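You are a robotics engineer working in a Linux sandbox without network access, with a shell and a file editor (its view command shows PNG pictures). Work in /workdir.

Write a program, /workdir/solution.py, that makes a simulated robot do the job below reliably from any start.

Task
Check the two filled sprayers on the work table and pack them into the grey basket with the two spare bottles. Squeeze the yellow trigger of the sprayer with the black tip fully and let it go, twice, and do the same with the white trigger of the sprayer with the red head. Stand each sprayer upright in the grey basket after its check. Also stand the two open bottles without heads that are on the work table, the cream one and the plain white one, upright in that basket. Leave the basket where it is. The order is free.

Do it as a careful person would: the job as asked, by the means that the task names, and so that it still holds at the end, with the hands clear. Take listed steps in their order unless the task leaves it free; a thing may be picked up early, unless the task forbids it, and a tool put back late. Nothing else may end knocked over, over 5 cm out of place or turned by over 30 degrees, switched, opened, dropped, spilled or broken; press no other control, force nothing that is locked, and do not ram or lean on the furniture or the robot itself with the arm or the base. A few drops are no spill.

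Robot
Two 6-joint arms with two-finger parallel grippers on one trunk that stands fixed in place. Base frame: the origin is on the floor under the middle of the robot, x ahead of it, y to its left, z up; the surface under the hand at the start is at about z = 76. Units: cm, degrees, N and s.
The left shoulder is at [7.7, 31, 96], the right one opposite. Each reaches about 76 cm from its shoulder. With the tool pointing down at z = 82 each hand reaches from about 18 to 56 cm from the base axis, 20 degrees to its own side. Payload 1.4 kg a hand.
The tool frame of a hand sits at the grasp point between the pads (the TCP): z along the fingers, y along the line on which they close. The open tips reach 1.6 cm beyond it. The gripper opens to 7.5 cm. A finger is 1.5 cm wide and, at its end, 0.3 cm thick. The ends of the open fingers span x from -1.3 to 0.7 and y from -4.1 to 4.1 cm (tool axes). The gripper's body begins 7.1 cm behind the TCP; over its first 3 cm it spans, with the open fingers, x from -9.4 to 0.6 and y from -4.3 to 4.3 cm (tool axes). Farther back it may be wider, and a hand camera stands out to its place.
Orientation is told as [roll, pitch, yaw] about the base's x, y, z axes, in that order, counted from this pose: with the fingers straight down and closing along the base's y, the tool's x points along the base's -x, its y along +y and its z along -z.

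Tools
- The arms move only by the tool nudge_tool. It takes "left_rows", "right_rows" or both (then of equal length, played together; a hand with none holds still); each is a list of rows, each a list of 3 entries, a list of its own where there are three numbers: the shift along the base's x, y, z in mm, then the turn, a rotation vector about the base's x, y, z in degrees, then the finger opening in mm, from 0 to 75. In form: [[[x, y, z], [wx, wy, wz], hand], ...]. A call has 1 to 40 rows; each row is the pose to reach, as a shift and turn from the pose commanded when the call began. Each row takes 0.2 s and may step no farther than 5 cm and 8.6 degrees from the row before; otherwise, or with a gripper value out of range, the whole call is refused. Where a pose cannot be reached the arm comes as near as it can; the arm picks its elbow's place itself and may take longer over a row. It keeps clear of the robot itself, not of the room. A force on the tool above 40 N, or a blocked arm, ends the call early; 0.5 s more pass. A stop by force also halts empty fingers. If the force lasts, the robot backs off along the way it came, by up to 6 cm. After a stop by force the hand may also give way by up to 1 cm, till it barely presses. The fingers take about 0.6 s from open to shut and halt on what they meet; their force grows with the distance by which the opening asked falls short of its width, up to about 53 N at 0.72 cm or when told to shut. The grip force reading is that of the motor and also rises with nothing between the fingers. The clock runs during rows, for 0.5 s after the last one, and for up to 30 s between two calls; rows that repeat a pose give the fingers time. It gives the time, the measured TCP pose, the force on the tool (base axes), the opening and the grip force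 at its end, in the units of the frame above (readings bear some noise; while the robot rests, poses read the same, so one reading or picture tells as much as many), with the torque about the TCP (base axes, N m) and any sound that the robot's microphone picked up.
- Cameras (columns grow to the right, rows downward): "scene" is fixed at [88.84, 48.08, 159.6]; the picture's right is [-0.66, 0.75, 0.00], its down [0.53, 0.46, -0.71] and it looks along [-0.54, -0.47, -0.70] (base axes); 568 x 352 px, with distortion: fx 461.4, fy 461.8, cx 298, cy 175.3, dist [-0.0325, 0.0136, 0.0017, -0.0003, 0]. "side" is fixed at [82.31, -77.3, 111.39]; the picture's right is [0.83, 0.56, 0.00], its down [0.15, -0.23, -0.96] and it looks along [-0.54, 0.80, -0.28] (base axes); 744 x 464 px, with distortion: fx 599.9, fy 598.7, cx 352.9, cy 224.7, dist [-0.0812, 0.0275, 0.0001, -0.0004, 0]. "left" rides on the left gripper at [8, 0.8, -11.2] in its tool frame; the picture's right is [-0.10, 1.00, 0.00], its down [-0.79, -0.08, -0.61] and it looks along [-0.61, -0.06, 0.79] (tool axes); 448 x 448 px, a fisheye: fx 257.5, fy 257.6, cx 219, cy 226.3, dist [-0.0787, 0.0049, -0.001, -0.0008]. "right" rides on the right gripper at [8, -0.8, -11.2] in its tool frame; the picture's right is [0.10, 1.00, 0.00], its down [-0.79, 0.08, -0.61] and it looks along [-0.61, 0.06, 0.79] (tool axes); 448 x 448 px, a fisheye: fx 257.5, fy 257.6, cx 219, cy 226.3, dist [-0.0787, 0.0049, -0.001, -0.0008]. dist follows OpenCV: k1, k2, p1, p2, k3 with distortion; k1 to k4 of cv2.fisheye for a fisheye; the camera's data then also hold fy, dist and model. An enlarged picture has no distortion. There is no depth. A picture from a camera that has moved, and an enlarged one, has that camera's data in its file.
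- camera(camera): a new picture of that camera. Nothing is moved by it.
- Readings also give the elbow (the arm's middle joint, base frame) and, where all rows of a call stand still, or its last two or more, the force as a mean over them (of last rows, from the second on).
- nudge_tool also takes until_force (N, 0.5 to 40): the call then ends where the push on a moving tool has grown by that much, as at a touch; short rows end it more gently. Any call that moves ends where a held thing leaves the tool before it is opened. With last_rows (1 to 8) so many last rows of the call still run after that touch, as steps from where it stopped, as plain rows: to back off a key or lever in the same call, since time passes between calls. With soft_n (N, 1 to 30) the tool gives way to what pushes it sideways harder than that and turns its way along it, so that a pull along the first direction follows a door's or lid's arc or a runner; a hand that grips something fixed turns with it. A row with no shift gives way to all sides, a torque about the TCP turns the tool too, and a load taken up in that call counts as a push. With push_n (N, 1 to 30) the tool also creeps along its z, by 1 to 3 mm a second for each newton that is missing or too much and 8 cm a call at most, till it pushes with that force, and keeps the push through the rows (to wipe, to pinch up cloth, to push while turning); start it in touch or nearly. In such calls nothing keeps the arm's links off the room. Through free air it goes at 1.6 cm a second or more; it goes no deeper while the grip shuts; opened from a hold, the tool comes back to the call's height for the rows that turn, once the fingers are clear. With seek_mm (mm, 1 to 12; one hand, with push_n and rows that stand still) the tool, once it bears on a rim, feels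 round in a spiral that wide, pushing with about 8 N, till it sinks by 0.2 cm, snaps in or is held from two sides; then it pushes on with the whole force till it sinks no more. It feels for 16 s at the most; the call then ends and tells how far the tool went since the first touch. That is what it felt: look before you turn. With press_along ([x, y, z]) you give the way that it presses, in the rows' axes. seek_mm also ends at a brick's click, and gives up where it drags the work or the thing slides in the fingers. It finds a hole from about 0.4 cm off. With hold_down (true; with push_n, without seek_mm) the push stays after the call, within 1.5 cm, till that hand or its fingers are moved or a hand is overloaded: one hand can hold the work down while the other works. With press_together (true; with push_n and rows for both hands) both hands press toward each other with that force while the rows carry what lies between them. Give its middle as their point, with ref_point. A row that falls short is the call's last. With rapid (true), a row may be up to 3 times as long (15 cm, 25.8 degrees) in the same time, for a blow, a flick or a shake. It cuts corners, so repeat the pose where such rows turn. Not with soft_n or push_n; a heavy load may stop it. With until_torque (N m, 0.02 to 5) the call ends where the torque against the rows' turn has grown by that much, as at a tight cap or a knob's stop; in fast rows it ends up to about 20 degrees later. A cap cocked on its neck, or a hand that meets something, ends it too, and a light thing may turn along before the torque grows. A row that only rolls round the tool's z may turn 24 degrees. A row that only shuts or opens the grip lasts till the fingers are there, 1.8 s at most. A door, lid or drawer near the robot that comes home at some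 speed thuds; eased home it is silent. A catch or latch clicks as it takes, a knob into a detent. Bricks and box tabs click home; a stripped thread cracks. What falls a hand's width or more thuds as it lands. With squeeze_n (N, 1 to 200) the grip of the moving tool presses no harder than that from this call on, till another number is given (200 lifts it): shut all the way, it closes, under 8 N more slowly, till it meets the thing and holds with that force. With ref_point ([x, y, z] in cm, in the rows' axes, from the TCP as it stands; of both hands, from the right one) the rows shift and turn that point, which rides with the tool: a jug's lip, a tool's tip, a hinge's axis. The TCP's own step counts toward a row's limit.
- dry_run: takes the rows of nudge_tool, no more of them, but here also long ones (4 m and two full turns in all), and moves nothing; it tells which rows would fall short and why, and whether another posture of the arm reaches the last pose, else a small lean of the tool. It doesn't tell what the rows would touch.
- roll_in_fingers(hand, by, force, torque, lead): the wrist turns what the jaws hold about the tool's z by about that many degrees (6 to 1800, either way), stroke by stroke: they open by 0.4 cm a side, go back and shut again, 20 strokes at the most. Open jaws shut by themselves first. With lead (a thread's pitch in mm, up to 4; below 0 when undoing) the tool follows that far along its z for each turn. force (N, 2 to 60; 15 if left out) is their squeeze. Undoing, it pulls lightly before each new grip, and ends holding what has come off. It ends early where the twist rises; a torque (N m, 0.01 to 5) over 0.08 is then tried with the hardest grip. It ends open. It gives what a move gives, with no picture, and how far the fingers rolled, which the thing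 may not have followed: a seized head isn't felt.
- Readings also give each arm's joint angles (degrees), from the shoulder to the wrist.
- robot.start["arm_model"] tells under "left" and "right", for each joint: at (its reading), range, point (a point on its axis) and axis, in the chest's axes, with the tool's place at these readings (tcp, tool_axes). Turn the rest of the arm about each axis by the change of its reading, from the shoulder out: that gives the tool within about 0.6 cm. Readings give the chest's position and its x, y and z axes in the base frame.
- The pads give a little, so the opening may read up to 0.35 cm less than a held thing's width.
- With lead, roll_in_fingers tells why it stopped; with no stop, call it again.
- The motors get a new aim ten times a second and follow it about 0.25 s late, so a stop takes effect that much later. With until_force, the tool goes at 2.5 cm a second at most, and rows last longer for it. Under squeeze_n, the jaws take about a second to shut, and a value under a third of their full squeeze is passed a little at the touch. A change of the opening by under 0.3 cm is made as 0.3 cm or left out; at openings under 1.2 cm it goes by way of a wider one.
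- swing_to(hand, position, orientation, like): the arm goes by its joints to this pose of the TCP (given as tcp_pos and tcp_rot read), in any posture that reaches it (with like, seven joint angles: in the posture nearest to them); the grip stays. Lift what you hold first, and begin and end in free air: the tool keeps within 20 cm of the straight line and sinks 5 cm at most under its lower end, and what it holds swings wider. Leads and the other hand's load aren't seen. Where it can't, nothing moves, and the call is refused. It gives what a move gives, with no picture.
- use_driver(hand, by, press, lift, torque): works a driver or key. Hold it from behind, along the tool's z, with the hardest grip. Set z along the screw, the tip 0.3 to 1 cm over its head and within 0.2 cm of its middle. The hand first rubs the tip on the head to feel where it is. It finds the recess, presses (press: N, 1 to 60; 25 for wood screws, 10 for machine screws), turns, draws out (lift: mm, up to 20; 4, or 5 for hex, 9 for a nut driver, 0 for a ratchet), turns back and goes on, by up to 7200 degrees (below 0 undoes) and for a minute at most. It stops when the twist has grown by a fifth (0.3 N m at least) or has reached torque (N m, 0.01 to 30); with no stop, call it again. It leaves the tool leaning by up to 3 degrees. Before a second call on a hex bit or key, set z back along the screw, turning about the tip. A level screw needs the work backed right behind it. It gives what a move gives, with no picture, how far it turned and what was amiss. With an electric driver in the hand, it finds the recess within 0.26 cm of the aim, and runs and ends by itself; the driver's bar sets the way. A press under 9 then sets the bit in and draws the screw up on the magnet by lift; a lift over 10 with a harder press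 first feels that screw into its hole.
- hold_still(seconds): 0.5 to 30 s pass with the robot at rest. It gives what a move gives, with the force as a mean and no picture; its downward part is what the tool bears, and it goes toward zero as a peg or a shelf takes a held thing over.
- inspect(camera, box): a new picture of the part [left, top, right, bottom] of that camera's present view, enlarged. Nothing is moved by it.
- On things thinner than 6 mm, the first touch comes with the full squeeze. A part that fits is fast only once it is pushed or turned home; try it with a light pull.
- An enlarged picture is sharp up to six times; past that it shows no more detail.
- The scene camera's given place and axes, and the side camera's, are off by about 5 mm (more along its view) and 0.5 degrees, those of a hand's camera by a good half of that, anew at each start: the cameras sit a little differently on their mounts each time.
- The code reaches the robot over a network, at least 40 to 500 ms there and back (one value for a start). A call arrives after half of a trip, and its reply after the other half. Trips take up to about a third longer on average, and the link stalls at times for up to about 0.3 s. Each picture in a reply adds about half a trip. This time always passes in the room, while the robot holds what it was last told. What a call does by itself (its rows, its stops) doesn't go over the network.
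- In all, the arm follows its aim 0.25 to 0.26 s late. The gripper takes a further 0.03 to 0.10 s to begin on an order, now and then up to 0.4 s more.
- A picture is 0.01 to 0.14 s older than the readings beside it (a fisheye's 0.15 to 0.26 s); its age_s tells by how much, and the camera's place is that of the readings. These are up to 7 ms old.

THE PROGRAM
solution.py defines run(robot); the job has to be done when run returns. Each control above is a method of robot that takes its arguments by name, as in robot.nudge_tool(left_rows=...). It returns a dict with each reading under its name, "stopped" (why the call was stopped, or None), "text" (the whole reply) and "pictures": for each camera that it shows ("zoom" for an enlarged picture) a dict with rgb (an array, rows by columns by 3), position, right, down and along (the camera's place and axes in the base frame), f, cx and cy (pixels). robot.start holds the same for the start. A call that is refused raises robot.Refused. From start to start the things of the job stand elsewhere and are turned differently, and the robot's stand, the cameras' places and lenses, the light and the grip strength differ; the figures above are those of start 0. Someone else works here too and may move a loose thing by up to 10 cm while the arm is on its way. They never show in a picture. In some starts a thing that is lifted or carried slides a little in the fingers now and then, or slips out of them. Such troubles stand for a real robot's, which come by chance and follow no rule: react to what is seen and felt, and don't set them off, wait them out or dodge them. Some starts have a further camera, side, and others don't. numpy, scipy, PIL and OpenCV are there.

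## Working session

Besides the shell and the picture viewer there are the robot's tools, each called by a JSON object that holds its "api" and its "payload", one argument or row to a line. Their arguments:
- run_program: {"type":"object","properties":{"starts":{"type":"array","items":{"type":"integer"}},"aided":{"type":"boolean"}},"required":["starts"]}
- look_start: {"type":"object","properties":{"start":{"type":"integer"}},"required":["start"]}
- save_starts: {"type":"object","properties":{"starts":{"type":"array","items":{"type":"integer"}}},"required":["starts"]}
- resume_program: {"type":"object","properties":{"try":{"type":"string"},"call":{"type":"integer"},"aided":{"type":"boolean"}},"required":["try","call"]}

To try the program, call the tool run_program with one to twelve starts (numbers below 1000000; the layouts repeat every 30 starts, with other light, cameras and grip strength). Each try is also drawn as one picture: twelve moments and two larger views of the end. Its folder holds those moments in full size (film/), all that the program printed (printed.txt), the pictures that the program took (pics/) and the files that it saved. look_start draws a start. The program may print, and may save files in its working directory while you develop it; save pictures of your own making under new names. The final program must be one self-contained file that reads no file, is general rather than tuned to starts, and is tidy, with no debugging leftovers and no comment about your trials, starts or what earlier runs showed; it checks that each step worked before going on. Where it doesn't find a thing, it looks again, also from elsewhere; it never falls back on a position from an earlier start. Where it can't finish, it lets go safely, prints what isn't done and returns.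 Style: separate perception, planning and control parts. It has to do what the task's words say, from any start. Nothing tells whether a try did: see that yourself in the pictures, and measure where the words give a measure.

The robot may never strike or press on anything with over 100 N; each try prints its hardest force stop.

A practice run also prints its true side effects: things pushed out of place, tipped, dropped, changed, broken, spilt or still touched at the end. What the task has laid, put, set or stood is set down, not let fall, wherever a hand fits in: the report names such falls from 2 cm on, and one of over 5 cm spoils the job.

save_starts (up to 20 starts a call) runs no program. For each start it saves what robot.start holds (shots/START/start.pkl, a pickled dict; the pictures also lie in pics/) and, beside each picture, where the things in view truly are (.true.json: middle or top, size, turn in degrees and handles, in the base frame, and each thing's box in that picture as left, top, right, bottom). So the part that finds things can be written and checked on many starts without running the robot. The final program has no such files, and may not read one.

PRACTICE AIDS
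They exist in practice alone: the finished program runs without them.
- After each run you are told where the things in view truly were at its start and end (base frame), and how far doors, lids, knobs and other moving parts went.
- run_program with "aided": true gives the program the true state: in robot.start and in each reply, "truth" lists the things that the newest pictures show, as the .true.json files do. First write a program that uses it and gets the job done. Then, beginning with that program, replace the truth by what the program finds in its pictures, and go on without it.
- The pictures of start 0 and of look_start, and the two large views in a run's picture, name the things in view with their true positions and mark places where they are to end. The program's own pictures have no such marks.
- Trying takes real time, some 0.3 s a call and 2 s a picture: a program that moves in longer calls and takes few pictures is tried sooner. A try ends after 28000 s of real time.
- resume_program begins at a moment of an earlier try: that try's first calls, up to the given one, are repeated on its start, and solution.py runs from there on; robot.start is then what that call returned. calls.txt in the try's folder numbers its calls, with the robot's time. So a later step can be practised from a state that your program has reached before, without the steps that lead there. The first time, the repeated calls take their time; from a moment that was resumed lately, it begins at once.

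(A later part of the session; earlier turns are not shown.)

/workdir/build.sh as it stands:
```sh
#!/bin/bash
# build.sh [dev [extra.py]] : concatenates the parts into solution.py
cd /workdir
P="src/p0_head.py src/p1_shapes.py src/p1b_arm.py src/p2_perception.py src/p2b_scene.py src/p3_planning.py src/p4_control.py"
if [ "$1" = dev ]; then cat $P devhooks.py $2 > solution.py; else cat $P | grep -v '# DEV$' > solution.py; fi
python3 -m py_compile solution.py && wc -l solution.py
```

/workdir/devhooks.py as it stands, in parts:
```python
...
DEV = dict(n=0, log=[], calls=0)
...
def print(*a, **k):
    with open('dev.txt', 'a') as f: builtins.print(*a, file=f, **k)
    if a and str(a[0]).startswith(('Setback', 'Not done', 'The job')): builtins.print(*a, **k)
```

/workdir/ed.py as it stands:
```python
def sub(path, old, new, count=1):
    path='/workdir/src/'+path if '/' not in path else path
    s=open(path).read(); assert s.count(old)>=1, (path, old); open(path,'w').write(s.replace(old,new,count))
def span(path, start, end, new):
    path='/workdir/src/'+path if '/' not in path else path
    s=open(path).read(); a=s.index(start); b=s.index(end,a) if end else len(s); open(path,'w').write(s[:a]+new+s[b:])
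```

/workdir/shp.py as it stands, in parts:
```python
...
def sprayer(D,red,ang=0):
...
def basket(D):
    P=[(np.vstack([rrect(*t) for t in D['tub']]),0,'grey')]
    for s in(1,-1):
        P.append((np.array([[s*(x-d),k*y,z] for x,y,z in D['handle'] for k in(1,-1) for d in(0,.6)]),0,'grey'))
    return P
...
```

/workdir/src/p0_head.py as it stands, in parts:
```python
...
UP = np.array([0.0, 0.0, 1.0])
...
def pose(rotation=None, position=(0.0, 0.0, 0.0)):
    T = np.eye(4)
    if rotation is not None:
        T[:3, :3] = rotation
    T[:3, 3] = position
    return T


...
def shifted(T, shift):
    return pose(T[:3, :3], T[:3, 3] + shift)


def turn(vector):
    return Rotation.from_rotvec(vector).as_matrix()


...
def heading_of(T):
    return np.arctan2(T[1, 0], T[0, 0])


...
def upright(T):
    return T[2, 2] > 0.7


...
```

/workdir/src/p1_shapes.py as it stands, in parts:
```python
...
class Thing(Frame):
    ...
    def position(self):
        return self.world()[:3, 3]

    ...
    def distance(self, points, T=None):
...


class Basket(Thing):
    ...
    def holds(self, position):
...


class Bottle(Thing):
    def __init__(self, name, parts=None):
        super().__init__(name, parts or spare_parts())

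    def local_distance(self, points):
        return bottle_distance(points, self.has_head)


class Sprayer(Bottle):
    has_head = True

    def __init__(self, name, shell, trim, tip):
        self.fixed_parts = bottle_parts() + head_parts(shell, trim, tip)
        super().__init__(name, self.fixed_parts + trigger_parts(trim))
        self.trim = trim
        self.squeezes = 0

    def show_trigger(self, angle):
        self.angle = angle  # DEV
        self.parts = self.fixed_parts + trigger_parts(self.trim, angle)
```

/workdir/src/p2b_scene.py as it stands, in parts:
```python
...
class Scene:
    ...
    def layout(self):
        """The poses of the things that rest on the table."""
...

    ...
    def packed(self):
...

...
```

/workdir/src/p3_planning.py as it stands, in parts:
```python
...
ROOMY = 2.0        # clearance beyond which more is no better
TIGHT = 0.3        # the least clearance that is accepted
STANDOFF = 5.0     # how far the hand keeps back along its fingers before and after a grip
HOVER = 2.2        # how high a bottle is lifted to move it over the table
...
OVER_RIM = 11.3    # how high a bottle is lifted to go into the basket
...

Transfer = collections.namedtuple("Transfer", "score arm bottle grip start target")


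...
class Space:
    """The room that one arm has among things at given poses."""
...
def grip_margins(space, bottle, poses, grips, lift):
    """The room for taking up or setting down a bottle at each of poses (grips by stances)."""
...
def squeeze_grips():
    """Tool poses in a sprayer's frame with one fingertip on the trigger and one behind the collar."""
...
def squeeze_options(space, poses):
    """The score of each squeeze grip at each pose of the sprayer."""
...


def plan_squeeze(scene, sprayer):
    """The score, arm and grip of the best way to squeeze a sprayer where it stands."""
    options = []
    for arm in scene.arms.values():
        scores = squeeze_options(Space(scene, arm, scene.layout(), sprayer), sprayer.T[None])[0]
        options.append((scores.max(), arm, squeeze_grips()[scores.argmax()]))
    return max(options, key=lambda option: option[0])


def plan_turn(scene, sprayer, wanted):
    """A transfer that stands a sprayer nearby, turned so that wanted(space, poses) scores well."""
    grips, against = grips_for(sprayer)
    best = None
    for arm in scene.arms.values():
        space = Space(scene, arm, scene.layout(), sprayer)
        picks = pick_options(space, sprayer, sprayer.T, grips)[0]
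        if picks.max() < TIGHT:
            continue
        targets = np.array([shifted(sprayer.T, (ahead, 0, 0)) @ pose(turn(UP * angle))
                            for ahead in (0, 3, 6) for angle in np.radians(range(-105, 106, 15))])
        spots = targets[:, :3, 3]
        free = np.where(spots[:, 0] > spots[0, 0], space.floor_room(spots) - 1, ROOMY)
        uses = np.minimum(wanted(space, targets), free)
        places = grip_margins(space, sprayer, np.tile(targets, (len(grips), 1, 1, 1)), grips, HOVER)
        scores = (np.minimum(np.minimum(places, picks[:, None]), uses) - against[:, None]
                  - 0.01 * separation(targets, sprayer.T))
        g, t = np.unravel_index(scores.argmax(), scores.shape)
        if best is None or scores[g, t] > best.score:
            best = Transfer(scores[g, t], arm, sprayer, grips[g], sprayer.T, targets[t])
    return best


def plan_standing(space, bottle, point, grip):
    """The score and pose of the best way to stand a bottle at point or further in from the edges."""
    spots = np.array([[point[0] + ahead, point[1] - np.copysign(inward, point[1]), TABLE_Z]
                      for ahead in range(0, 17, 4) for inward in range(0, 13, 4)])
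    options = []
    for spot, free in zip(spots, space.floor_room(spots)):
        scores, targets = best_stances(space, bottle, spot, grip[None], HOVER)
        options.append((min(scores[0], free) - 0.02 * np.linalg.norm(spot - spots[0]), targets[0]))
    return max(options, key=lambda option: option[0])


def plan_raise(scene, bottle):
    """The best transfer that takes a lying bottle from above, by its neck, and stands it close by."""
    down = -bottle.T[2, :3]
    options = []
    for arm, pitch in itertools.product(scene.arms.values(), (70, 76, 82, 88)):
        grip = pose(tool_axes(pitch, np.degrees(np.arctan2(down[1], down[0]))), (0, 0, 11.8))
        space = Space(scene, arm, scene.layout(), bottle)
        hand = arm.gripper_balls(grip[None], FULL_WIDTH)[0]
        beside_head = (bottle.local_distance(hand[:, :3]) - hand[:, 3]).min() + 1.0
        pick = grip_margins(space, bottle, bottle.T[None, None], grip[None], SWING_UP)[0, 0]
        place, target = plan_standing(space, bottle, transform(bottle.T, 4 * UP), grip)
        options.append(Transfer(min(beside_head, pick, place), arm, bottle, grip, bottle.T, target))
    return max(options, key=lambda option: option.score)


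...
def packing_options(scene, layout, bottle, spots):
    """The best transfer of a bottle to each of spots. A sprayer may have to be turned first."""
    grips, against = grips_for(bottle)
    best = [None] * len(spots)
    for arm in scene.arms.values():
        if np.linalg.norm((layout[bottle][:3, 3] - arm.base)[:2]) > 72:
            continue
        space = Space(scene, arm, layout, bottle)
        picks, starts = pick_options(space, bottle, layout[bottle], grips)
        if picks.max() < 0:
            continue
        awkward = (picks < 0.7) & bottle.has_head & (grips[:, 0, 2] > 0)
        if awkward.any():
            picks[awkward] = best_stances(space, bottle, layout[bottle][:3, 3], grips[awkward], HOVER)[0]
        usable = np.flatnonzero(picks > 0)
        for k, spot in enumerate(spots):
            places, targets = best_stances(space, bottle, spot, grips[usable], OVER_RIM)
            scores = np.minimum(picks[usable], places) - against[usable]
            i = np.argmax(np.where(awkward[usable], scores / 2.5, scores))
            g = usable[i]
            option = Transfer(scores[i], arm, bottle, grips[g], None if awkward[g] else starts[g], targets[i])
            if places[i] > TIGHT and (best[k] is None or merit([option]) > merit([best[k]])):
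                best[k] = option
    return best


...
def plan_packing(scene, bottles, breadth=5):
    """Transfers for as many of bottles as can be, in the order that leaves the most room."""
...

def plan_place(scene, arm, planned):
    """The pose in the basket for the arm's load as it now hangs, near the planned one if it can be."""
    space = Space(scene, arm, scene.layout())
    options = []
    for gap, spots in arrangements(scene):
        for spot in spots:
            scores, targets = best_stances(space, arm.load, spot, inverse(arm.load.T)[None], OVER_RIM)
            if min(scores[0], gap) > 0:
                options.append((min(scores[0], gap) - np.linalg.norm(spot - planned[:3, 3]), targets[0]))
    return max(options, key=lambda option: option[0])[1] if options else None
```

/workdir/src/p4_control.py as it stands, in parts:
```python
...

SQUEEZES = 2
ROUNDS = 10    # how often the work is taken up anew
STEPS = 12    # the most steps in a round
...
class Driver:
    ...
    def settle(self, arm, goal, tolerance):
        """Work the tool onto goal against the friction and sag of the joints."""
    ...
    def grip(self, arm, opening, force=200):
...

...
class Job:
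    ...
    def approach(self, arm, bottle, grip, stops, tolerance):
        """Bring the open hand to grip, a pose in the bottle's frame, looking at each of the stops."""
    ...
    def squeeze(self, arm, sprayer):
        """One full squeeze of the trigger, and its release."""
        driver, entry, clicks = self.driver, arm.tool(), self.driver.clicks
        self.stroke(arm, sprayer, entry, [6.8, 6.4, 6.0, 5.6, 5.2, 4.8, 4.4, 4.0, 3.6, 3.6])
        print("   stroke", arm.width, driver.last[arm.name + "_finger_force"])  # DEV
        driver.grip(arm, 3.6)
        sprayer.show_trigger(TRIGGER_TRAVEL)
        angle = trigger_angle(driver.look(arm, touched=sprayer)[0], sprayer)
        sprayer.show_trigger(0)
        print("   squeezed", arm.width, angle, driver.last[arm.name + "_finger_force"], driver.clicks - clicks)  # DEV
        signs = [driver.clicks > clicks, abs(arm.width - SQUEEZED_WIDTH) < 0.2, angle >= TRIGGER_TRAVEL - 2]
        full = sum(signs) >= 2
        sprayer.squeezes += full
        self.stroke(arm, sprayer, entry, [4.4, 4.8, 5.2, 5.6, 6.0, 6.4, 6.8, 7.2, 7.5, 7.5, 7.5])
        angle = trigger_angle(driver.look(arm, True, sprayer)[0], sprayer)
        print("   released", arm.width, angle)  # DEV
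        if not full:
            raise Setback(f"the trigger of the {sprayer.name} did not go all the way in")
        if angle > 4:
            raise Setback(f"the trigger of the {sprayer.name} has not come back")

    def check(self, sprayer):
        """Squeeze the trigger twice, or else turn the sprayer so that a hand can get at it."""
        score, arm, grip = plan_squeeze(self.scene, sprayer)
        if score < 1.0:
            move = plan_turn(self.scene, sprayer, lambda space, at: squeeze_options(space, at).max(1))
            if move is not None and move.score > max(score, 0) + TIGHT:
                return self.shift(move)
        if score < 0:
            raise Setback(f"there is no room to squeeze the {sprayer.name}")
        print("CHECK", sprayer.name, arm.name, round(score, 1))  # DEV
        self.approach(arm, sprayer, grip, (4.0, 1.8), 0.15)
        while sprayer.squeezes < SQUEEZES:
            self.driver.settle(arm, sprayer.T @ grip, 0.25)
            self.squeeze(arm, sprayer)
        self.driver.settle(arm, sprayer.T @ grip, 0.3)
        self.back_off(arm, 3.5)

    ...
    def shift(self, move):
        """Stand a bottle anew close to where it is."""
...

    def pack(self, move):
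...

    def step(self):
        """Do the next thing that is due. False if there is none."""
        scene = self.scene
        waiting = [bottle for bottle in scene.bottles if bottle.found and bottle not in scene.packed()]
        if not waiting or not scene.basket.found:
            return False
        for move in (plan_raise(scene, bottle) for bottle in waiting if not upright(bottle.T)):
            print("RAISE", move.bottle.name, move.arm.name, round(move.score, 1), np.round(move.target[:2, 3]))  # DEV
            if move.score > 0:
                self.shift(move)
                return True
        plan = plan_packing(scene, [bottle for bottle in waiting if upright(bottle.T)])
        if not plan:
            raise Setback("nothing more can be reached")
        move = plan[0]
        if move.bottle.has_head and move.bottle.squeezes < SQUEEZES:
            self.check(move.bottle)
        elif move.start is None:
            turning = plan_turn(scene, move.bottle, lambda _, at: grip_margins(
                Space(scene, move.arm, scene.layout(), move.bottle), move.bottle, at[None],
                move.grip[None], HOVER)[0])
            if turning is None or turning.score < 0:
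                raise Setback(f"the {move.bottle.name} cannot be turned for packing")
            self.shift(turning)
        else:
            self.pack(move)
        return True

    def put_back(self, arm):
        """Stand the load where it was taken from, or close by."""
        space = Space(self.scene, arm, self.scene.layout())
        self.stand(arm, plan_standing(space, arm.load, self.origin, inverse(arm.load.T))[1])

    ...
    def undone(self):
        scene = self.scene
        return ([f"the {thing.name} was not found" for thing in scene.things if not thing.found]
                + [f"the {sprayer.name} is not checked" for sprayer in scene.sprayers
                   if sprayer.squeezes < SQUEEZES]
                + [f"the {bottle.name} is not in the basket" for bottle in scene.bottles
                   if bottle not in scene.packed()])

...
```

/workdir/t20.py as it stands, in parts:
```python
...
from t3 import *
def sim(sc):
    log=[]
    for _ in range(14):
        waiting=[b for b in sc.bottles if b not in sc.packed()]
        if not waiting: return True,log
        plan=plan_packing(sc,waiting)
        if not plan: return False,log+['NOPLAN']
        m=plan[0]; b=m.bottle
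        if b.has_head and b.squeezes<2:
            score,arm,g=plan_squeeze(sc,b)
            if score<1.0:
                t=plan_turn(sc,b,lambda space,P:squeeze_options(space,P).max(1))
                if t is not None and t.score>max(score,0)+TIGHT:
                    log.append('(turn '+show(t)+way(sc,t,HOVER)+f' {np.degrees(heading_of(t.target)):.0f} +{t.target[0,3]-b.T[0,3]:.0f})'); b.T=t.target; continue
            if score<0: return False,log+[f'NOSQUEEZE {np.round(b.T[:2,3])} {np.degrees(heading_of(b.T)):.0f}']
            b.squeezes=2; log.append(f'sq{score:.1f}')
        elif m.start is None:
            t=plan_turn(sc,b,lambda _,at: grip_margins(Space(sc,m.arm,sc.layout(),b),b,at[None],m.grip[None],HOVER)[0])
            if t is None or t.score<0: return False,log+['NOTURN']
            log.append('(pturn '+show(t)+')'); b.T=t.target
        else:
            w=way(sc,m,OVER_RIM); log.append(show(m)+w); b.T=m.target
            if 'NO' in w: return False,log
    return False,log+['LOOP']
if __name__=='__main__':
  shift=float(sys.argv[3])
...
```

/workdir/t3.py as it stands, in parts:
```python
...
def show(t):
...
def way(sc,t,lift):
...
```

```bash
cd /workdir && python3 - <<'E'
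from ed import *
span('p3_planning.py','def plan_squeeze','def plan_turn','')
sub('p3_planning.py','def plan_standing','''def plan_check(scene, sprayer):
    """The best way to squeeze a sprayer where it stands, or else to turn it for that."""
    options = []
    for arm in scene.arms.values():
        scores = squeeze_options(Space(scene, arm, scene.layout(), sprayer), sprayer.T[None])[0]
        options.append(Squeeze(scores.max(), arm, sprayer, squeeze_grips()[scores.argmax()]))
    best = max(options, key=score_of)
    if best.score < EASY:
        move = plan_turn(scene, sprayer, lambda space, poses: squeeze_options(space, poses).max(1))
        if move is not None and move.score > max(best.score, 0) + TIGHT:
            return move
    return best


def plan_standing''')
sub('p3_planning.py','''Transfer = collections.namedtuple("Transfer", "score arm bottle grip start target")
''','''Squeeze = collections.namedtuple("Squeeze", "score arm bottle grip")
Transfer = collections.namedtuple("Transfer", "score arm bottle grip start target")


def score_of(option):
    return option[0]
''')
sub('p3_planning.py','TIGHT = 0.3 ','EASY = 1.0         # clearance that is not worth an extra step to improve on\nTIGHT = 0.3 ')
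s=open('src/p3_planning.py').read().replace('key=lambda option: option[0]','key=score_of').replace('key=lambda option: option.score','key=score_of')
open('src/p3_planning.py','w').write(s)
sub('p3_planning.py','def plan_place(','''def plan_next(scene):
    """The next squeeze or transfer, or None if nothing more can be done.

    Fallen bottles are stood up and sprayers checked first, unless a bottle is in the way of that.
    """
    waiting = [bottle for bottle in scene.layout() if bottle in scene.bottles and bottle not in scene.packed()]
    standing = [bottle for bottle in waiting if upright(bottle.T)]
    for move in (plan_raise(scene, bottle) for bottle in waiting if bottle not in standing):
        if move.score > 0:
            return move
    checks = {bottle: plan_check(scene, bottle) for bottle in standing if bottle.squeezes_due}
    best = max(checks.values(), key=score_of, default=None)
    if best is not None and best.score > EASY:
        return best
    plan = plan_packing(scene, [bottle for bottle in standing if bottle not in checks or checks[bottle].score > 0])
    if not plan:
        return None
    move = checks.get(plan[0].bottle, plan[0])
    if isinstance(move, Transfer) and move.start is None:
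        space = Space(scene, move.arm, scene.layout(), move.bottle)
        move = plan_turn(scene, move.bottle, lambda _, poses: grip_margins(
            space, move.bottle, poses[None], move.grip[None], HOVER)[0])
    return move if move is not None and move.score > 0 else None


def plan_place(''')
sub('p1_shapes.py','''class Bottle(Thing):
''','''class Bottle(Thing):
    squeezes_due = 0

''')
sub('p1_shapes.py','''    has_head = True

    def __init__(self, name, shell''','''    has_head = True
    squeezes_due = 2

    def __init__(self, name, shell''')
sub('p1_shapes.py','''        self.squeezes = 0
''','')
span('./t20.py','def sim(sc):','if __name__','''def sim(sc):
    log=[]
    for _ in range(14):
        if len(sc.packed())==4: return True,log
        m=plan_next(sc)
        if m is None: return False,log+['NOPLAN']
        b=m.bottle
        if isinstance(m,Squeeze): b.squeezes_due=0; log.append(f'sq{m.score:.1f}')
        elif not sc.basket.holds(m.target[:3,3]):
            log.append('(turn '+show(m)+way(sc,m,HOVER)+f' {np.degrees(heading_of(m.target)):.0f} +{m.target[0,3]-b.T[0,3]:.0f})'); b.T=m.target
        else:
            w=way(sc,m,OVER_RIM); log.append(show(m)+w); b.T=m.target
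            if 'NO' in w: return False,log
    return False,log+['LOOP']
''')
E
export OMP_NUM_THREADS=1; python3 t20.py 0 15 0 > /tmp/o1 & python3 t20.py 15 30 0 > /tmp/o2; wait; cat /tmp/o1 /tmp/o2 | cut -c1-250
```

```text
0 ok   sq1.7 sq1.7 rb p55 1.7[2 2.7] lSt p75 1.4[3 2.1] lb p45 1.8[3 3.0] rSt p55 1.6[2 2.9]
1 ok   sq1.7 sq1.7 lb p45 1.8[2 2.7] lSt p55 1.6[3 1.6] rb p35 1.9[2 3.1] lSt p20 1.5[2 2.0]
2 ok   (turn lSt p20 1.5[1 3.6] 90 +6) sq1.7 (turn rSn p40 1.5[1 2.5] -105 +3) sq1.8 rb p35 1.8[2 2.7] rSn p40 1.6[2 2.4] lSt p20 1.5[4 1.7] lb p35 1.9[3 1.3]
3 ok   sq1.8 sq1.8 lb p55 1.7[3 2.4] lSt p65 1.5[2 2.0] rb p35 1.9[2 2.8] rSt p65 1.5[2 2.9]
4 ok   (turn rSt p10 1.4[1 3.5] -60 +0) sq1.8 (turn lSt p5 1.4[1 3.6] 90 +6) sq1.8 rSt p45 1.7[2 3.1] lb p35 1.8[2 2.7] rb p35 1.9[2 2.6] rSt p65 1.5[2 2.3]
5 ok   (turn rSt p25 1.5[1 3.7] -60 +0) sq1.7 (turn lSn p40 1.5[1 4.8] 91 +3) sq1.7 lb p35 1.9[2 2.5] rSt p40 1.8[2 2.8] rb p35 2.0[3 2.4] rSt p50 1.6[2 2.1]
6 ok   (turn rSt p10 1.4[1 3.6] -75 +3) sq1.7 (turn lSt p5 1.4[1 3.6] 90 +6) sq1.8 lSt p65 1.6[2 3.1] lb p35 1.8[2 2.4] rb p35 1.9[2 2.7] rSt p65 1.5[2 2.3]
7 ok   sq1.7 sq1.7 rb p35 1.7[2 2.2] rSt p60 1.6[2 2.7] lb p45 1.8[2 2.8] rSt p25 1.5[3 2.8]
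8 ok   sq1.8 sq1.8 rb p25 1.8[2 2.8] rSt p65 1.5[2 2.9] lb p35 1.9[2 2.9] lSt p65 1.5[3 1.5]
9 ok   (turn rSt p25 1.5[1 2.7] -75 +3) sq1.8 (turn lSn p40 1.5[1 4.4] 105 +3) sq1.8 rSt p40 1.7[2 2.7] lb p35 1.9[2 2.6] rb p35 2.0[2 2.9] lSn p40 1.6[2 2.6]
10 ok   (turn rSt p25 1.5[1 3.7] -75 +3) sq1.8 (turn lSn p40 1.5[1 4.4] 105 +3) sq1.8 rSt p50 1.7[2 3.0] rb p35 1.9[2 2.8] lb p35 1.8[2 2.9] lSn p40 1.6[2 2.7]
11 ok   sq1.8 sq1.8 lb p45 1.8[3 2.6] lSt p65 1.5[2 2.4] rb p35 1.9[3 3.2] rSt p65 1.5[2 2.8]
12 ok   sq2.0 sq2.0 rb p55 1.7[2 2.1] rSt p75 1.4[2 2.9] lb p45 1.8[3 2.5] (turn lSt p75 1.2[1 3.0] -75 +0) lSt p70 1.5[2 2.5]
13 ok   sq2.0 sq2.0 lb p55 1.7[2 2.4] rb p45 1.8[3 2.0] rSt p75 1.4[2 2.6] (turn lSt p70 1.0[1 1.5] -75 +0) rSt p35 1.6[2 2.7]
14 ok   sq1.8 sq1.8 rb p65 1.6[2 2.4] lb p55 1.7[2 2.9] lSt p65 1.5[2 2.5] rSt p65 1.5[2 2.8]
15 ok   sq1.7 sq1.7 lSt p55 1.6[3 2.0] lb p45 1.8[3 2.4] rb p35 1.9[2 2.7] rSt p75 1.4[2 2.1]
16 ok   sq1.7 sq1.7 lb p55 1.7[4 1.6] rSt p75 1.4[2 2.1] lb p35 1.8[2 2.9] lSt p55 1.6[2 2.9]
17 ok   sq1.8 sq1.8 rb p35 1.8[2 2.2] lb p35 1.8[2 2.9] lSt p65 1.5[2 2.9] rSt p65 1.5[2 2.8]
18 ok   sq1.8 sq1.8 lb p45 1.7[2 2.4] rb p55 1.7[2 2.9] lSt p65 1.5[2 2.9] rSt p65 1.5[3 2.5]
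19 ok   (turn rSt p10 1.4[1 3.6] -75 +3) sq1.7 (turn lSt p5 1.4[1 3.6] 90 +6) sq1.8 lb p45 1.7[2 2.4] lSt p70 1.6[3 3.1] rb p35 1.9[2 3.0] rSt p65 1.5[2 2.3]
20 ok   sq1.8 sq1.8 rSt p65 1.5[2 2.9] lSt p65 1.5[2 1.5] rb p35 1.9[2 2.8] lb p35 1.9[2 2.7]
21 ok   sq2.0 sq1.9 lSt p75 1.5[2 1.9] lb p45 1.7[2 2.6] (turn lSt p10 1.1[1 2.9] 75 +0) rb p65 1.4[2 1.8] lSt p45 1.7[2 2.9]
22 ok   (turn lSt p20 1.5[1 3.0] 90 +6) sq1.7 (turn rSn p40 1.5[1 4.4] -105 +3) sq1.8 lb p45 1.8[2 2.6] rSn p40 1.6[3 2.3] rb p45 1.9[2 1.0] lSt p20 1.5[2 2.4]
23 ok   sq1.8 sq1.8 rb p45 1.8[2 2.9] lb p45 1.8[2 1.9] lSt p65 1.5[2 2.9] rSt p65 1.5[2 2.4]
24 ok   sq2.0 sq2.0 lb p35 1.7[4 2.5] (turn lSt p70 1.0[1 1.5] -60 +0) rSt p40 1.7[2 2.3] rb p45 1.8[2 2.9] (turn rSt p70 1.0[1 1.5] 60 +0) lSt p45 1.7[3 2.3]
25 ok   (turn rSt p10 1.4[1 3.6] -75 +3) sq1.7 (turn lSt p5 1.4[1 3.6] 90 +6) sq1.8 lb p25 1.8[2 2.7] rSt p35 1.6[2 2.6] rb p35 1.9[2 3.5] rSt p65 1.5[2 2.3]
26 ok   sq1.8 sq1.8 lb p65 1.6[2 3.0] rb p35 1.8[2 2.8] lSt p65 1.5[3 2.4] rSt p65 1.5[2 2.7]
27 ok   sq1.7 sq1.7 lb p45 1.8[2 2.1] rb p35 1.8[2 3.4] rSt p55 1.6[2 2.8] rSt p20 1.5[2 2.4]
28 ok   (turn rSt p10 1.4[1 3.3] -75 +3) sq1.7 (turn lSt p5 1.4[1 3.6] 90 +6) sq1.8 lb p35 1.8[2 2.3] rSt p35 1.6[3 3.0] rb p35 2.0[2 2.8] rSt p65 1.5[2 2.3]
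29 ok   (turn rSt p10 1.4[1 3.6] -75 +3) sq1.7 (turn lSt p5 1.4[1 3.6] 90 +6) sq1.8 lSt p60 1.6[2 2.4] rb p35 1.9[2 2.1] rSt p65 1.5[3 2.3] lb p35 1.9[2 2.6]
```

```bash
cd /workdir && python3 - <<'E'
from ed import *
f='p4_control.py'
sub(f,'SQUEEZES = 2\n','')
sub(f,'sprayer.squeezes += full','sprayer.squeezes_due -= full')
span(f,'    def check(self, sprayer):','        self.driver.settle(arm, sprayer.T @ grip, 0.3)','''    def check(self, move):
        """Squeeze a sprayer's trigger as often as is due."""
        _, arm, sprayer, grip = move
        print("CHECK", sprayer.name, arm.name, round(move.score, 1))  # DEV
        self.approach(arm, sprayer, grip, (4.0, 1.8), 0.15)
        while sprayer.squeezes_due:
            self.driver.settle(arm, sprayer.T @ grip, 0.25)
            self.squeeze(arm, sprayer)
''')
span(f,'    def step(self):','    def put_back','''    def step(self):
        """Do the next thing that is due. False if there is none."""
        move = plan_next(self.scene) if self.scene.basket.found else None
        if isinstance(move, Squeeze):
            self.check(move)
        elif move and move.packs:
            self.pack(move)
        elif move:
            self.shift(move)
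        return move is not None

''')
sub(f,'''                + [f"the {sprayer.name} is not checked" for sprayer in scene.sprayers
                   if sprayer.squeezes < SQUEEZES]
''','''                + [f"the {bottle.name} is not checked" for bottle in scene.bottles if bottle.squeezes_due]
''')
g='p3_planning.py'
sub(g,'''"Transfer", "score arm bottle grip start target")''','''"Transfer", "score arm bottle grip start target packs",
                                  defaults=[False])''')
sub(g,'''            option = Transfer(scores[i], arm, bottle, grips[g], None if awkward[g] else starts[g], targets[i])''','''            option = Transfer(scores[i], arm, bottle, grips[g], None if awkward[g] else starts[g],
                              targets[i], packs=True)''')
E
grep -n "squeezes\b\|SQUEEZES" src/*.py; sed -n '/def take_up/,$p' src/p4_control.py
```

```text
    def take_up(self):
        """Start afresh with clear hands and do what is due. True if there was nothing to do."""
        self.clear_hands()
        self.survey()
        steps = 0
        while steps < STEPS and self.step():
            steps += 1
        return steps == 0

    def work(self):
        attempt(self.rise)
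        if not any(attempt(self.take_up) for _ in range(ROUNDS)):
            attempt(self.clear_hands)


def attempt(action):
    """The result of action, or None if it met a setback."""
    try:
        return action()
    except Setback as setback:
        print(f"Setback: {setback}.")
        return None


def run(robot):
    job = Job(robot)
    job.work()
    print("Not done: " + "; ".join(job.undone()) + "." if job.undone() else "The job is done.")
```

```bash
cd /workdir && cat > e23.py <<'E'


# practice only: the believed pose of a thing is made stale, and/or the side camera is ignored
import zlib
_step = Job.step
def step(self):
    sc, rng = self.scene, self.rng
    if self.left and rng.random() < 0.45:
        move = plan_next(sc)
        if move:
            t = sc.basket if (not sc.packed() and getattr(move, "packs", 0) and rng.random() < 0.6) else move.bottle
            for _ in range(200):
                a, r = rng.uniform(0, 6.3), rng.uniform(3, 10)
                T = shifted(t.T, (r * np.cos(a), r * np.sin(a), 0)) @ pose(turn(UP * np.radians(rng.uniform(-20, 20))))
                if t is sc.basket: ok = all(t.distance(b.position() + [0, 0, 5.6], T) > 5.5 for b in sc.bottles)
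                else: ok = all(o.distance(T[:3, 3] + [0, 0, 5.6]) > 5.5 for o in sc.things if o is not t) and 31 < T[0, 3] < (43 if t.has_head else 68)
                if ok:
                    builtins.print("STALE", t.name, np.round((T - t.T)[:2, 3], 1)); print("LOOK stale", t.name, np.round((T - t.T)[:2, 3], 1))
                    t.T = T; self.left -= 1
                    break
    return _step(self)
Job.step = step
_run = run
def run(robot):
    if NOSIDE: robot.start["pictures"].pop("side", None)
    Job.rng = np.random.default_rng(zlib.crc32(robot.start["pictures"]["scene"]["rgb"].tobytes()))
    Job.left = MOVES
    _run(robot)
NOSIDE = False
MOVES = 3
E
./build.sh dev e23.py
```

```text
1986 solution.py
```

{"api": "run_program", "payload": {
  "starts": [41008,41022,41023,41034],
  "aided": true
}}

```text
start 41008: the program crashed; ended at 478 s after 320 calls; force stops 0; side effects: none; picture: runs/032_start41008/film.png
truly, at the start (base frame, cm): black-tipped spray head trigger middle [32.0, 30.4, 92.4], turned to -0.0 degrees (shut 0.0, open 20.0); spray bottle middle [32.0, 27.0, 83.7], turned -90.0 degrees; grey basket top [35.0, -1.4, 76.3], turned 93.0 degrees; red spray head trigger middle [32.0, -30.5, 92.4], turned to -0.0 degrees (shut 0.0, open 20.0); spray bottle middle [32.0, -27.0, 83.7], turned 90.0 degrees; spray bottle middle [47.0, -30.9, 83.7], turned -88.0 degrees; spray bottle middle [60.3, 33.5, 83.7], turned 21.0 degrees; black-tipped spray head middle [32.0, 27.4, 86.8], turned -90.0 degrees; black-tipped spray head nozzle middle [32.0, 31.9, 96.3], turned to 90.0 degrees (shut 0.0, open 90.0); red spray head middle [32.0, -27.4, 86.8], turned 90.0 degrees; red spray head nozzle middle [32.0, -31.9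, 96.3], turned to 90.0 degrees (shut 0.0, open 90.0); basket middle [35.0, -1.4, 81.3], turned 93.0 degrees
truly, at the end (base frame, cm): black-tipped spray head trigger middle [37.8, -2.1, 92.7], turned to -0.0 degrees (shut 0.0, open 20.0); spray bottle middle [40.2, -4.5, 84.0], turned -45.0 degrees; grey basket top [35.0, -1.4, 76.3], turned 93.0 degrees; red spray head trigger middle [28.4, -1.1, 92.7], turned to -0.0 degrees (shut 0.0, open 20.0); spray bottle middle [30.5, 1.6, 84.0], turned 52.0 degrees; spray bottle middle [39.5, 8.2, 84.0], turned -68.0 degrees; spray bottle middle [31.2, -11.2, 84.0], turned -40.0 degrees; red spray head nozzle middle [27.5, -2.2, 96.6], turned to 90.0 degrees (shut 0.0, open 90.0); red spray head middle [30.3, 1.3, 87.1], turned 52.0 degrees; black-tipped spray head nozzle middle [36.8, -1.1, 96.6], turned to 90.0 degrees (shut 0.0, open 90.0); black-tipped spray head middle [40.0, -4.3, 87.1], turned -45.0 degrees; basket middle [35.0, -1.4, 81.3], turned 93.0 degrees
truly, parts that move: black-tipped spray head trigger turns from 0 (shut) to 20 (open) degrees: -0 at the start, -0 to 20 on the way, -0 at the end; red spray head trigger turns from 0 (shut) to 20 (open) degrees: -0 at the start, -0 to 20 on the way, -0 at the end; black-tipped spray head nozzle turns from 0 (shut) to 90 (open) degrees: 90 at the start, 90 to 90 on the way, 90 at the end; red spray head nozzle turns from 0 (shut) to 90 (open) degrees: 90 at the start, 90 to 90 on the way, 90 at the end; seedling turns from -85 (shut) to 85 (open) degrees: 0 at the start, 0 to 0 on the way, 0 at the end; seedling turns from -85 (shut) to 85 (open) degrees: 0 at the start, 0 to 0 on the way, 0 at the end; seedling turns from -85 (shut) to 85 (open) degrees: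 0 at the start, 0 to 0 on the way, 0 at the end
STALE sprayer with the red head [-3.  -0.7]
Setback: the sprayer with the red head is not where it was.
STALE sprayer with the black tip [ 6.4 -3.1]
Setback: the sprayer with the black tip is not where it was.
STALE first open bottle [6.8 7.2]
Setback: the first open bottle is not where it was.
Traceback (most recent call last):
  File "solution.py", line 1984, in run
    _run(robot)
    ~~~~^^^^^^^
  File "solution.py", line 1913, in run
    job.work()
    ~~~~~~~~^^
  File "solution.py", line 1898, in work
    if not any(attempt(self.take_up) for _ in range(ROUNDS)):
           ~~~^^^^^^^^^^^^^^^^^^^^^^^^^^^^^^^^^^^^^^^^^^^^^^
  File "solution.py", line 1898, in <genexpr>
    if not any(attempt(self.take_up) for _ in range(ROUNDS)):
               ~~~~~~~^^^^^^^^^^^^^^
  File "solution.py", line 1905, in attempt
    return action()
  File "solution.py", line 1892, in take_up
    while steps < STEPS and self.step():
                            ~~~~~~~~~^^
  File "solution.py", line 1977, in step
    return _step(self)
  File "solution.py", line 1851, in step
    move = plan_next(self.scene) if self.scene.basket.found else None
           ~~~~~~~~~^^^^^^^^^^^^
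  File "solution.py", line 1551, in plan_next
    plan = plan_packing(scene, [bottle for bottle in standing if bottle not in checks or checks[bottle].score > 0])
  File "solution.py", line 1521, in plan_packing
    for gap, spots in arrangements(scene):
                      ~~~~~~~~~~~~^^^^^^^
  File "solution.py", line 1475, in arrangements
    ways.append((distances[distances > 0].min() - BOTTLE_WIDTH,
                 ~~~~~~~~~~~~~~~~~~~~~~~~~~~~^^
ValueError: zero-size array to reduction operation minimum which has no identity

start 41022: the program crashed; ended at 401 s after 257 calls; force stops 0; side effects: none; picture: runs/032_start41022/film.png
truly, at the start (base frame, cm): black-tipped spray head trigger middle [42.0, 30.4, 92.4], turned to -0.0 degrees (shut 0.0, open 20.0); spray bottle middle [42.0, 27.0, 83.7], turned -90.0 degrees; grey basket top [56.8, -2.7, 76.3], turned -88.0 degrees; red spray head trigger middle [42.0, -30.5, 92.4], turned to -0.0 degrees (shut 0.0, open 20.0); spray bottle middle [42.0, -27.0, 83.7], turned 90.0 degrees; spray bottle middle [58.0, -32.4, 83.7], turned -177.0 degrees; spray bottle middle [61.2, 24.5, 83.7], turned -169.0 degrees; red spray head middle [42.0, -27.4, 86.8], turned 90.0 degrees; black-tipped spray head nozzle middle [42.0, 31.9, 96.3], turned to 90.0 degrees (shut 0.0, open 90.0); red spray head nozzle middle [42.0, -31.9, 96.3], turned to 90.0 degrees (shut 0.0, open 90.0); black-tipped spray head middle [42.0, 27.4, 86.8], turned -90.0 degrees; basket middle [56.8, -2.7, 81.3], turned -88.0 degrees
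truly, at the end (base frame, cm): black-tipped spray head trigger middle [64.4, 8.3, 92.7], turned to -0.0 degrees (shut 0.0, open 20.0); spray bottle middle [61.5, 6.4, 84.0], turned -147.0 degrees; grey basket top [56.8, -2.7, 76.3], turned -88.0 degrees; red spray head trigger middle [55.1, -14.7, 92.7], turned to -0.0 degrees (shut 0.0, open 20.0); spray bottle middle [52.5, -12.4, 84.0], turned 138.0 degrees; spray bottle middle [62.0, -5.4, 84.0], turned 178.0 degrees; spray bottle middle [52.3, -0.3, 84.0], turned 166.0 degrees; red spray head middle [52.8, -12.6, 87.1], turned 138.0 degrees; red spray head nozzle middle [56.1, -15.6, 96.6], turned to 90.0 degrees (shut 0.0, open 90.0); black-tipped spray head middle [61.9, 6.6, 87.1], turned -147.0 degrees; basket middle [56.8, -2.7, 81.3], turned -88.0 degrees; black-tipped spray head nozzle middle [65.6, 9.0, 96.6], turned to 90.0 degrees (shut 0.0, open 90.0)
truly, parts that move: black-tipped spray head trigger turns from 0 (shut) to 20 (open) degrees: -0 at the start, -0 to 20 on the way, -0 at the end; red spray head trigger turns from 0 (shut) to 20 (open) degrees: -0 at the start, -0 to 20 on the way, -0 at the end; black-tipped spray head nozzle turns from 0 (shut) to 90 (open) degrees: 90 at the start, 90 to 90 on the way, 90 at the end; red spray head nozzle turns from 0 (shut) to 90 (open) degrees: 90 at the start, 90 to 90 on the way, 90 at the end
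STALE sprayer with the black tip [-1.2 -5.4]
Setback: the sprayer with the black tip is not where it was.
STALE second open bottle [-5.1 -2.7]
Setback: the second open bottle is not where it was.
Traceback (most recent call last):
  File "solution.py", line 1984, in run
    _run(robot)
    ~~~~^^^^^^^
  File "solution.py", line 1913, in run
    job.work()
    ~~~~~~~~^^
  File "solution.py", line 1898, in work
    if not any(attempt(self.take_up) for _ in range(ROUNDS)):
           ~~~^^^^^^^^^^^^^^^^^^^^^^^^^^^^^^^^^^^^^^^^^^^^^^
  File "solution.py", line 1898, in <genexpr>
    if not any(attempt(self.take_up) for _ in range(ROUNDS)):
               ~~~~~~~^^^^^^^^^^^^^^
  File "solution.py", line 1905, in attempt
    return action()
  File "solution.py", line 1892, in take_up
    while steps < STEPS and self.step():
                            ~~~~~~~~~^^
  File "solution.py", line 1977, in step
    return _step(self)
  File "solution.py", line 1851, in step
    move = plan_next(self.scene) if self.scene.basket.found else None
           ~~~~~~~~~^^^^^^^^^^^^
  File "solution.py", line 1551, in plan_next
    plan = plan_packing(scene, [bottle for bottle in standing if bottle not in checks or checks[bottle].score > 0])
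  File "solution.py", line 1521, in plan_packing
    for gap, spots in arrangements(scene):
                      ~~~~~~~~~~~~^^^^^^^
  File "solution.py", line 1475, in arrangements
    ways.append((distances[distances > 0].min() - BOTTLE_WIDTH,
                 ~~~~~~~~~~~~~~~~~~~~~~~~~~~~^^
ValueError: zero-size array to reduction operation minimum which has no identity

start 41023: the program crashed; ended at 433 s after 242 calls; force stops 0; side effects: none; picture: runs/032_start41023/film.png
truly, at the start (base frame, cm): black-tipped spray head trigger middle [42.0, 30.4, 92.4], turned to -0.0 degrees (shut 0.0, open 20.0); spray bottle middle [42.0, 27.0, 83.7], turned -90.0 degrees; grey basket top [53.7, -0.4, 76.3], turned 23.0 degrees; red spray head trigger middle [42.0, -30.5, 92.4], turned to -0.0 degrees (shut 0.0, open 20.0); spray bottle middle [42.0, -27.0, 83.7], turned 90.0 degrees; spray bottle middle [53.8, -39.9, 83.7], turned -1.0 degrees; spray bottle middle [66.1, 29.5, 83.7], turned -159.0 degrees; red spray head middle [42.0, -27.4, 86.8], turned 90.0 degrees; black-tipped spray head nozzle middle [42.0, 31.9, 96.3], turned to 90.0 degrees (shut 0.0, open 90.0); red spray head nozzle middle [42.0, -31.9, 96.3], turned to 90.0 degrees (shut 0.0, open 90.0); black-tipped spray head middle [42.0, 27.4, 86.8], turned -90.0 degrees; basket middle [53.7, -0.4, 81.3], turned 23.0 degrees
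truly, at the end (base frame, cm): black-tipped spray head trigger middle [66.9, 0.1, 92.7], turned to -0.0 degrees (shut 0.0, open 20.0); spray bottle middle [63.8, -1.4, 84.0], turned -154.0 degrees; grey basket top [53.7, -0.4, 76.3], turned 23.0 degrees; red spray head trigger middle [55.9, -8.4, 92.7], turned to -0.0 degrees (shut 0.0, open 20.0); spray bottle middle [53.2, -6.3, 84.0], turned 142.0 degrees; spray bottle middle [44.3, 1.0, 84.0], turned 50.0 degrees; spray bottle middle [55.0, 5.0, 84.0], turned 174.0 degrees; red spray head middle [53.5, -6.5, 87.1], turned 142.0 degrees; red spray head nozzle middle [57.0, -9.3, 96.6], turned to 90.0 degrees (shut 0.0, open 90.0); basket middle [53.7, -0.4, 81.3], turned 23.0 degrees; black-tipped spray head middle [64.1, -1.3, 87.1], turned -154.0 degrees; black-tipped spray head nozzle middle [68.2, 0.7, 96.6], turned to 90.0 degrees (shut 0.0, open 90.0)
truly, parts that move: black-tipped spray head trigger turns from 0 (shut) to 20 (open) degrees: -0 at the start, -0 to 20 on the way, -0 at the end; red spray head trigger turns from 0 (shut) to 20 (open) degrees: -0 at the start, -0 to 20 on the way, -0 at the end; black-tipped spray head nozzle turns from 0 (shut) to 90 (open) degrees: 90 at the start, 90 to 90 on the way, 90 at the end; red spray head nozzle turns from 0 (shut) to 90 (open) degrees: 90 at the start, 90 to 90 on the way, 90 at the end; seedling turns from -85 (shut) to 85 (open) degrees: 0 at the start, 0 to 0 on the way, 0 at the end
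STALE grey basket [-6.3 -2. ]
STALE first open bottle [5.9 0.3]
Traceback (most recent call last):
  File "solution.py", line 1984, in run
    _run(robot)
    ~~~~^^^^^^^
  File "solution.py", line 1913, in run
    job.work()
    ~~~~~~~~^^
  File "solution.py", line 1898, in work
    if not any(attempt(self.take_up) for _ in range(ROUNDS)):
           ~~~^^^^^^^^^^^^^^^^^^^^^^^^^^^^^^^^^^^^^^^^^^^^^^
  File "solution.py", line 1898, in <genexpr>
    if not any(attempt(self.take_up) for _ in range(ROUNDS)):
               ~~~~~~~^^^^^^^^^^^^^^
  File "solution.py", line 1905, in attempt
    return action()
  File "solution.py", line 1892, in take_up
    while steps < STEPS and self.step():
                            ~~~~~~~~~^^
  File "solution.py", line 1965, in step
    move = plan_next(sc)
  File "solution.py", line 1551, in plan_next
    plan = plan_packing(scene, [bottle for bottle in standing if bottle not in checks or checks[bottle].score > 0])
  File "solution.py", line 1521, in plan_packing
    for gap, spots in arrangements(scene):
                      ~~~~~~~~~~~~^^^^^^^
  File "solution.py", line 1475, in arrangements
    ways.append((distances[distances > 0].min() - BOTTLE_WIDTH,
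                 ~~~~~~~~~~~~~~~~~~~~~~~~~~~~^^
ValueError: zero-size array to reduction operation minimum which has no identity

start 41034: the program crashed; ended at 554 s after 298 calls; force stops 0; side effects: none; picture: runs/032_start41034/film.png
truly, at the start (base frame, cm): black-tipped spray head trigger middle [42.0, 30.5, 92.4], turned to -0.0 degrees (shut 0.0, open 20.0); spray bottle middle [42.0, 27.0, 83.7], turned -90.0 degrees; grey basket top [48.0, -0.3, 76.3], turned 84.0 degrees; red spray head trigger middle [42.0, -30.5, 92.4], turned to -0.0 degrees (shut 0.0, open 20.0); spray bottle middle [42.0, -27.0, 83.7], turned 90.0 degrees; spray bottle middle [60.1, -24.7, 83.7], turned -87.0 degrees; spray bottle middle [61.3, 33.3, 83.7], turned -19.0 degrees; black-tipped spray head middle [42.0, 27.4, 86.8], turned -90.0 degrees; red spray head middle [42.0, -27.4, 86.8], turned 90.0 degrees; black-tipped spray head nozzle middle [42.0, 31.9, 96.3], turned to 90.0 degrees (shut 0.0, open 90.0); red spray head nozzle middle [42.0, -31.9, 96.3], turned to 90.0 degrees (shut 0.0, open 90.0); basket middle [48.0, -0.3, 81.3], turned 84.0 degrees
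truly, at the end (base frame, cm): black-tipped spray head trigger middle [45.0, -11.3, 92.7], turned to -0.0 degrees (shut 0.0, open 20.0); spray bottle middle [42.7, -8.8, 84.0], turned 133.0 degrees; grey basket top [48.0, -0.3, 76.3], turned 84.0 degrees; red spray head trigger middle [46.6, 0.7, 92.7], turned to -0.0 degrees (shut 0.0, open 20.0); spray bottle middle [43.8, 2.8, 84.0], turned 144.0 degrees; spray bottle middle [52.7, -3.5, 84.0], turned -32.0 degrees; spray bottle middle [54.0, 7.9, 84.0], turned -32.0 degrees; black-tipped spray head nozzle middle [46.0, -12.3, 96.6], turned to 90.0 degrees (shut 0.0, open 90.0); black-tipped spray head middle [42.9, -9.1, 87.1], turned 133.0 degrees; red spray head nozzle middle [47.8, -0.1, 96.6], turned to 90.0 degrees (shut 0.0, open 90.0); red spray head middle [44.1, 2.5, 87.1], turned 144.0 degrees; basket middle [48.0, -0.3, 81.3], turned 84.0 degrees
truly, parts that move: black-tipped spray head trigger turns from 0 (shut) to 20 (open) degrees: -0 at the start, -0 to 20 on the way, -0 at the end; red spray head trigger turns from 0 (shut) to 20 (open) degrees: -0 at the start, -0 to 20 on the way, -0 at the end; black-tipped spray head nozzle turns from 0 (shut) to 90 (open) degrees: 90 at the start, 90 to 90 on the way, 90 at the end; red spray head nozzle turns from 0 (shut) to 90 (open) degrees: 90 at the start, 90 to 90 on the way, 90 at the end; seedling turns from -85 (shut) to 85 (open) degrees: 0 at the start, 0 to 0 on the way, 0 at the end
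STALE sprayer with the black tip [-7.3  3.6]
STALE sprayer with the red head [-7.2 -5. ]
Setback: the sprayer with the red head is not where it was.
STALE sprayer with the red head [-5.3  4.6]
Setback: the sprayer with the red head is not where it was.
Traceback (most recent call last):
  File "solution.py", line 1984, in run
    _run(robot)
    ~~~~^^^^^^^
  File "solution.py", line 1913, in run
    job.work()
    ~~~~~~~~^^
  File "solution.py", line 1898, in work
    if not any(attempt(self.take_up) for _ in range(ROUNDS)):
           ~~~^^^^^^^^^^^^^^^^^^^^^^^^^^^^^^^^^^^^^^^^^^^^^^
  File "solution.py", line 1898, in <genexpr>
    if not any(attempt(self.take_up) for _ in range(ROUNDS)):
               ~~~~~~~^^^^^^^^^^^^^^
  File "solution.py", line 1905, in attempt
    return action()
  File "solution.py", line 1892, in take_up
    while steps < STEPS and self.step():
                            ~~~~~~~~~^^
  File "solution.py", line 1977, in step
    return _step(self)
  File "solution.py", line 1851, in step
    move = plan_next(self.scene) if self.scene.basket.found else None
           ~~~~~~~~~^^^^^^^^^^^^
  File "solution.py", line 1551, in plan_next
    plan = plan_packing(scene, [bottle for bottle in standing if bottle not in checks or checks[bottle].score > 0])
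  File "solution.py", line 1521, in plan_packing
    for gap, spots in arrangements(scene):
                      ~~~~~~~~~~~~^^^^^^^
  File "solution.py", line 1475, in arrangements
    ways.append((distances[distances > 0].min() - BOTTLE_WIDTH,
                 ~~~~~~~~~~~~~~~~~~~~~~~~~~~~^^
ValueError: zero-size array to reduction operation minimum which has no identity
```

```bash
cd /workdir && python3 - <<'E'
from ed import *
sub('p3_planning.py','''    plan = plan_packing(scene, [bottle for bottle in standing if bottle not in checks or checks[bottle].score > 0])
    if not plan:''','''    ready = [bottle for bottle in standing if bottle not in checks or checks[bottle].score > 0]
    plan = plan_packing(scene, ready) if ready else []
    if not plan:''')
E
python3 sm.py runs/032_*
```

```text
== runs/032_start41008
PICK red right 1.3 p10n g1.83
LOOK stale sprayer with the red head [-3.  -0.7]
PICK red right 1.5 p35n
Setback: the sprayer with the red head is not where it was.
CHECK red right 1.7 sq4.75/20.0/53.8/1 sq4.77/20.0/54.2/1
PICK black left 1.3 p15n g1.83
CHECK black left 1.7 sq4.73/20.0/54.2/1 sq4.73/20.0/54.6/1
PICK second right 1.8 p35 g3.56
LOOK stale sprayer with the black tip [ 6.4 -3.1]
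PICK black left 1.6 p40n
Setback: the sprayer with the black tip is not where it was.
PICK black left 1.5 p40n g1.83 !! ["left hand out of reach, approached as far as the arm can: row 1 (row 1: the arm can't
LOOK stale first open bottle [6.8 7.2]
PICK first left 1.8 p45
Setback: the first open bottle is not where it was.
PICK first left 1.8 p35 g3.54
PICK red right 1.5 p40n g1.83
== runs/032_start41022
CHECK red right 2.0 sq4.76/20.0/54.7/1 sq4.76/20.0/54.6/1
LOOK stale sprayer with the black tip [-1.2 -5.4]
CHECK black left 1.5
Setback: the sprayer with the black tip is not where it was.
 011:tip e1.0
CHECK black left 2.0 012:tip e1.0 013:tip e1.0 014:tip e1.0 015:tip e1.0 016:tip e1.1 sq4.76/20.0/54.7/1 017:tip e1.0 018:tip e1.1 sq4.73/20.0/55.3/1 019:tip e1.0
PICK first right 1.7 p55 020:tip e1.0 021:tip e1.0 022:tip e1.0 g3.5 023:tip e1.0 024:tip e1.0 025:tip e1.0 026:tip e1.0
PICK black right 1.5 p70 027:tip e1.0 028:tip e1.0 029:tip e1.0 g1.84 030:tip e1.2 t1/1 031:tip e1.3 t3/3
LOOK stale second open bottle [-5.1 -2.7]
PICK second left 1.8 p45
Setback: the second open bottle is not where it was.
PICK second left 1.8 p45 038:bottle e1.0 g3.37 039:bottle e1.0 t0/0
PICK red left 1.5 p70 g1.84 047:head e1.0 t2/2
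== runs/032_start41023
CHECK black left 2.0 sq4.76/20.0/51.4/1 sq4.73/20.0/51.3/1
CHECK red right 2.0 sq4.74/20.0/52.1/1 sq4.74/20.0/51.2/1
LOOK stale grey basket [-6.3 -2. ]
PICK second left 1.8 p45 g3.49
PICK black right 1.5 p70 g1.83
LOOK stale first open bottle [5.9 0.3]
PICK red left 1.4 p70 g1.83
PICK first right 1.9 p45 g3.27
== runs/032_start41034
LOOK stale sprayer with the black tip [-7.3  3.6]
CHECK red right 2.0 sq4.74/20.0/57.3/1 sq4.74/20.0/56.8/1
CHECK black left 2.0 sq4.76/20.0/57.2/1 sq4.74/20.0/57.7/1
PICK first left 1.8 p35 g3.59
PICK second right 1.7 p45 g3.45
LOOK stale sprayer with the red head [-7.2 -5. ]
PICK red left 1.5 p70
Setback: the sprayer with the red head is not where it was.
LOOK stale sprayer with the red head [-5.3  4.6]
PICK red right 1.6 p40n
Setback: the sprayer with the red head is not where it was.
PICK red left 1.4 p70 g1.84
PICK black left 1.4 p5 g1.86
PICK black left 1.7 p45 g1.82
```

```bash
cd /workdir && sed -i 's/^NOSIDE = .*/NOSIDE = True/; s/^MOVES = .*/MOVES = 0/' e23.py && ./build.sh dev e23.py
```

```text
1987 solution.py
```

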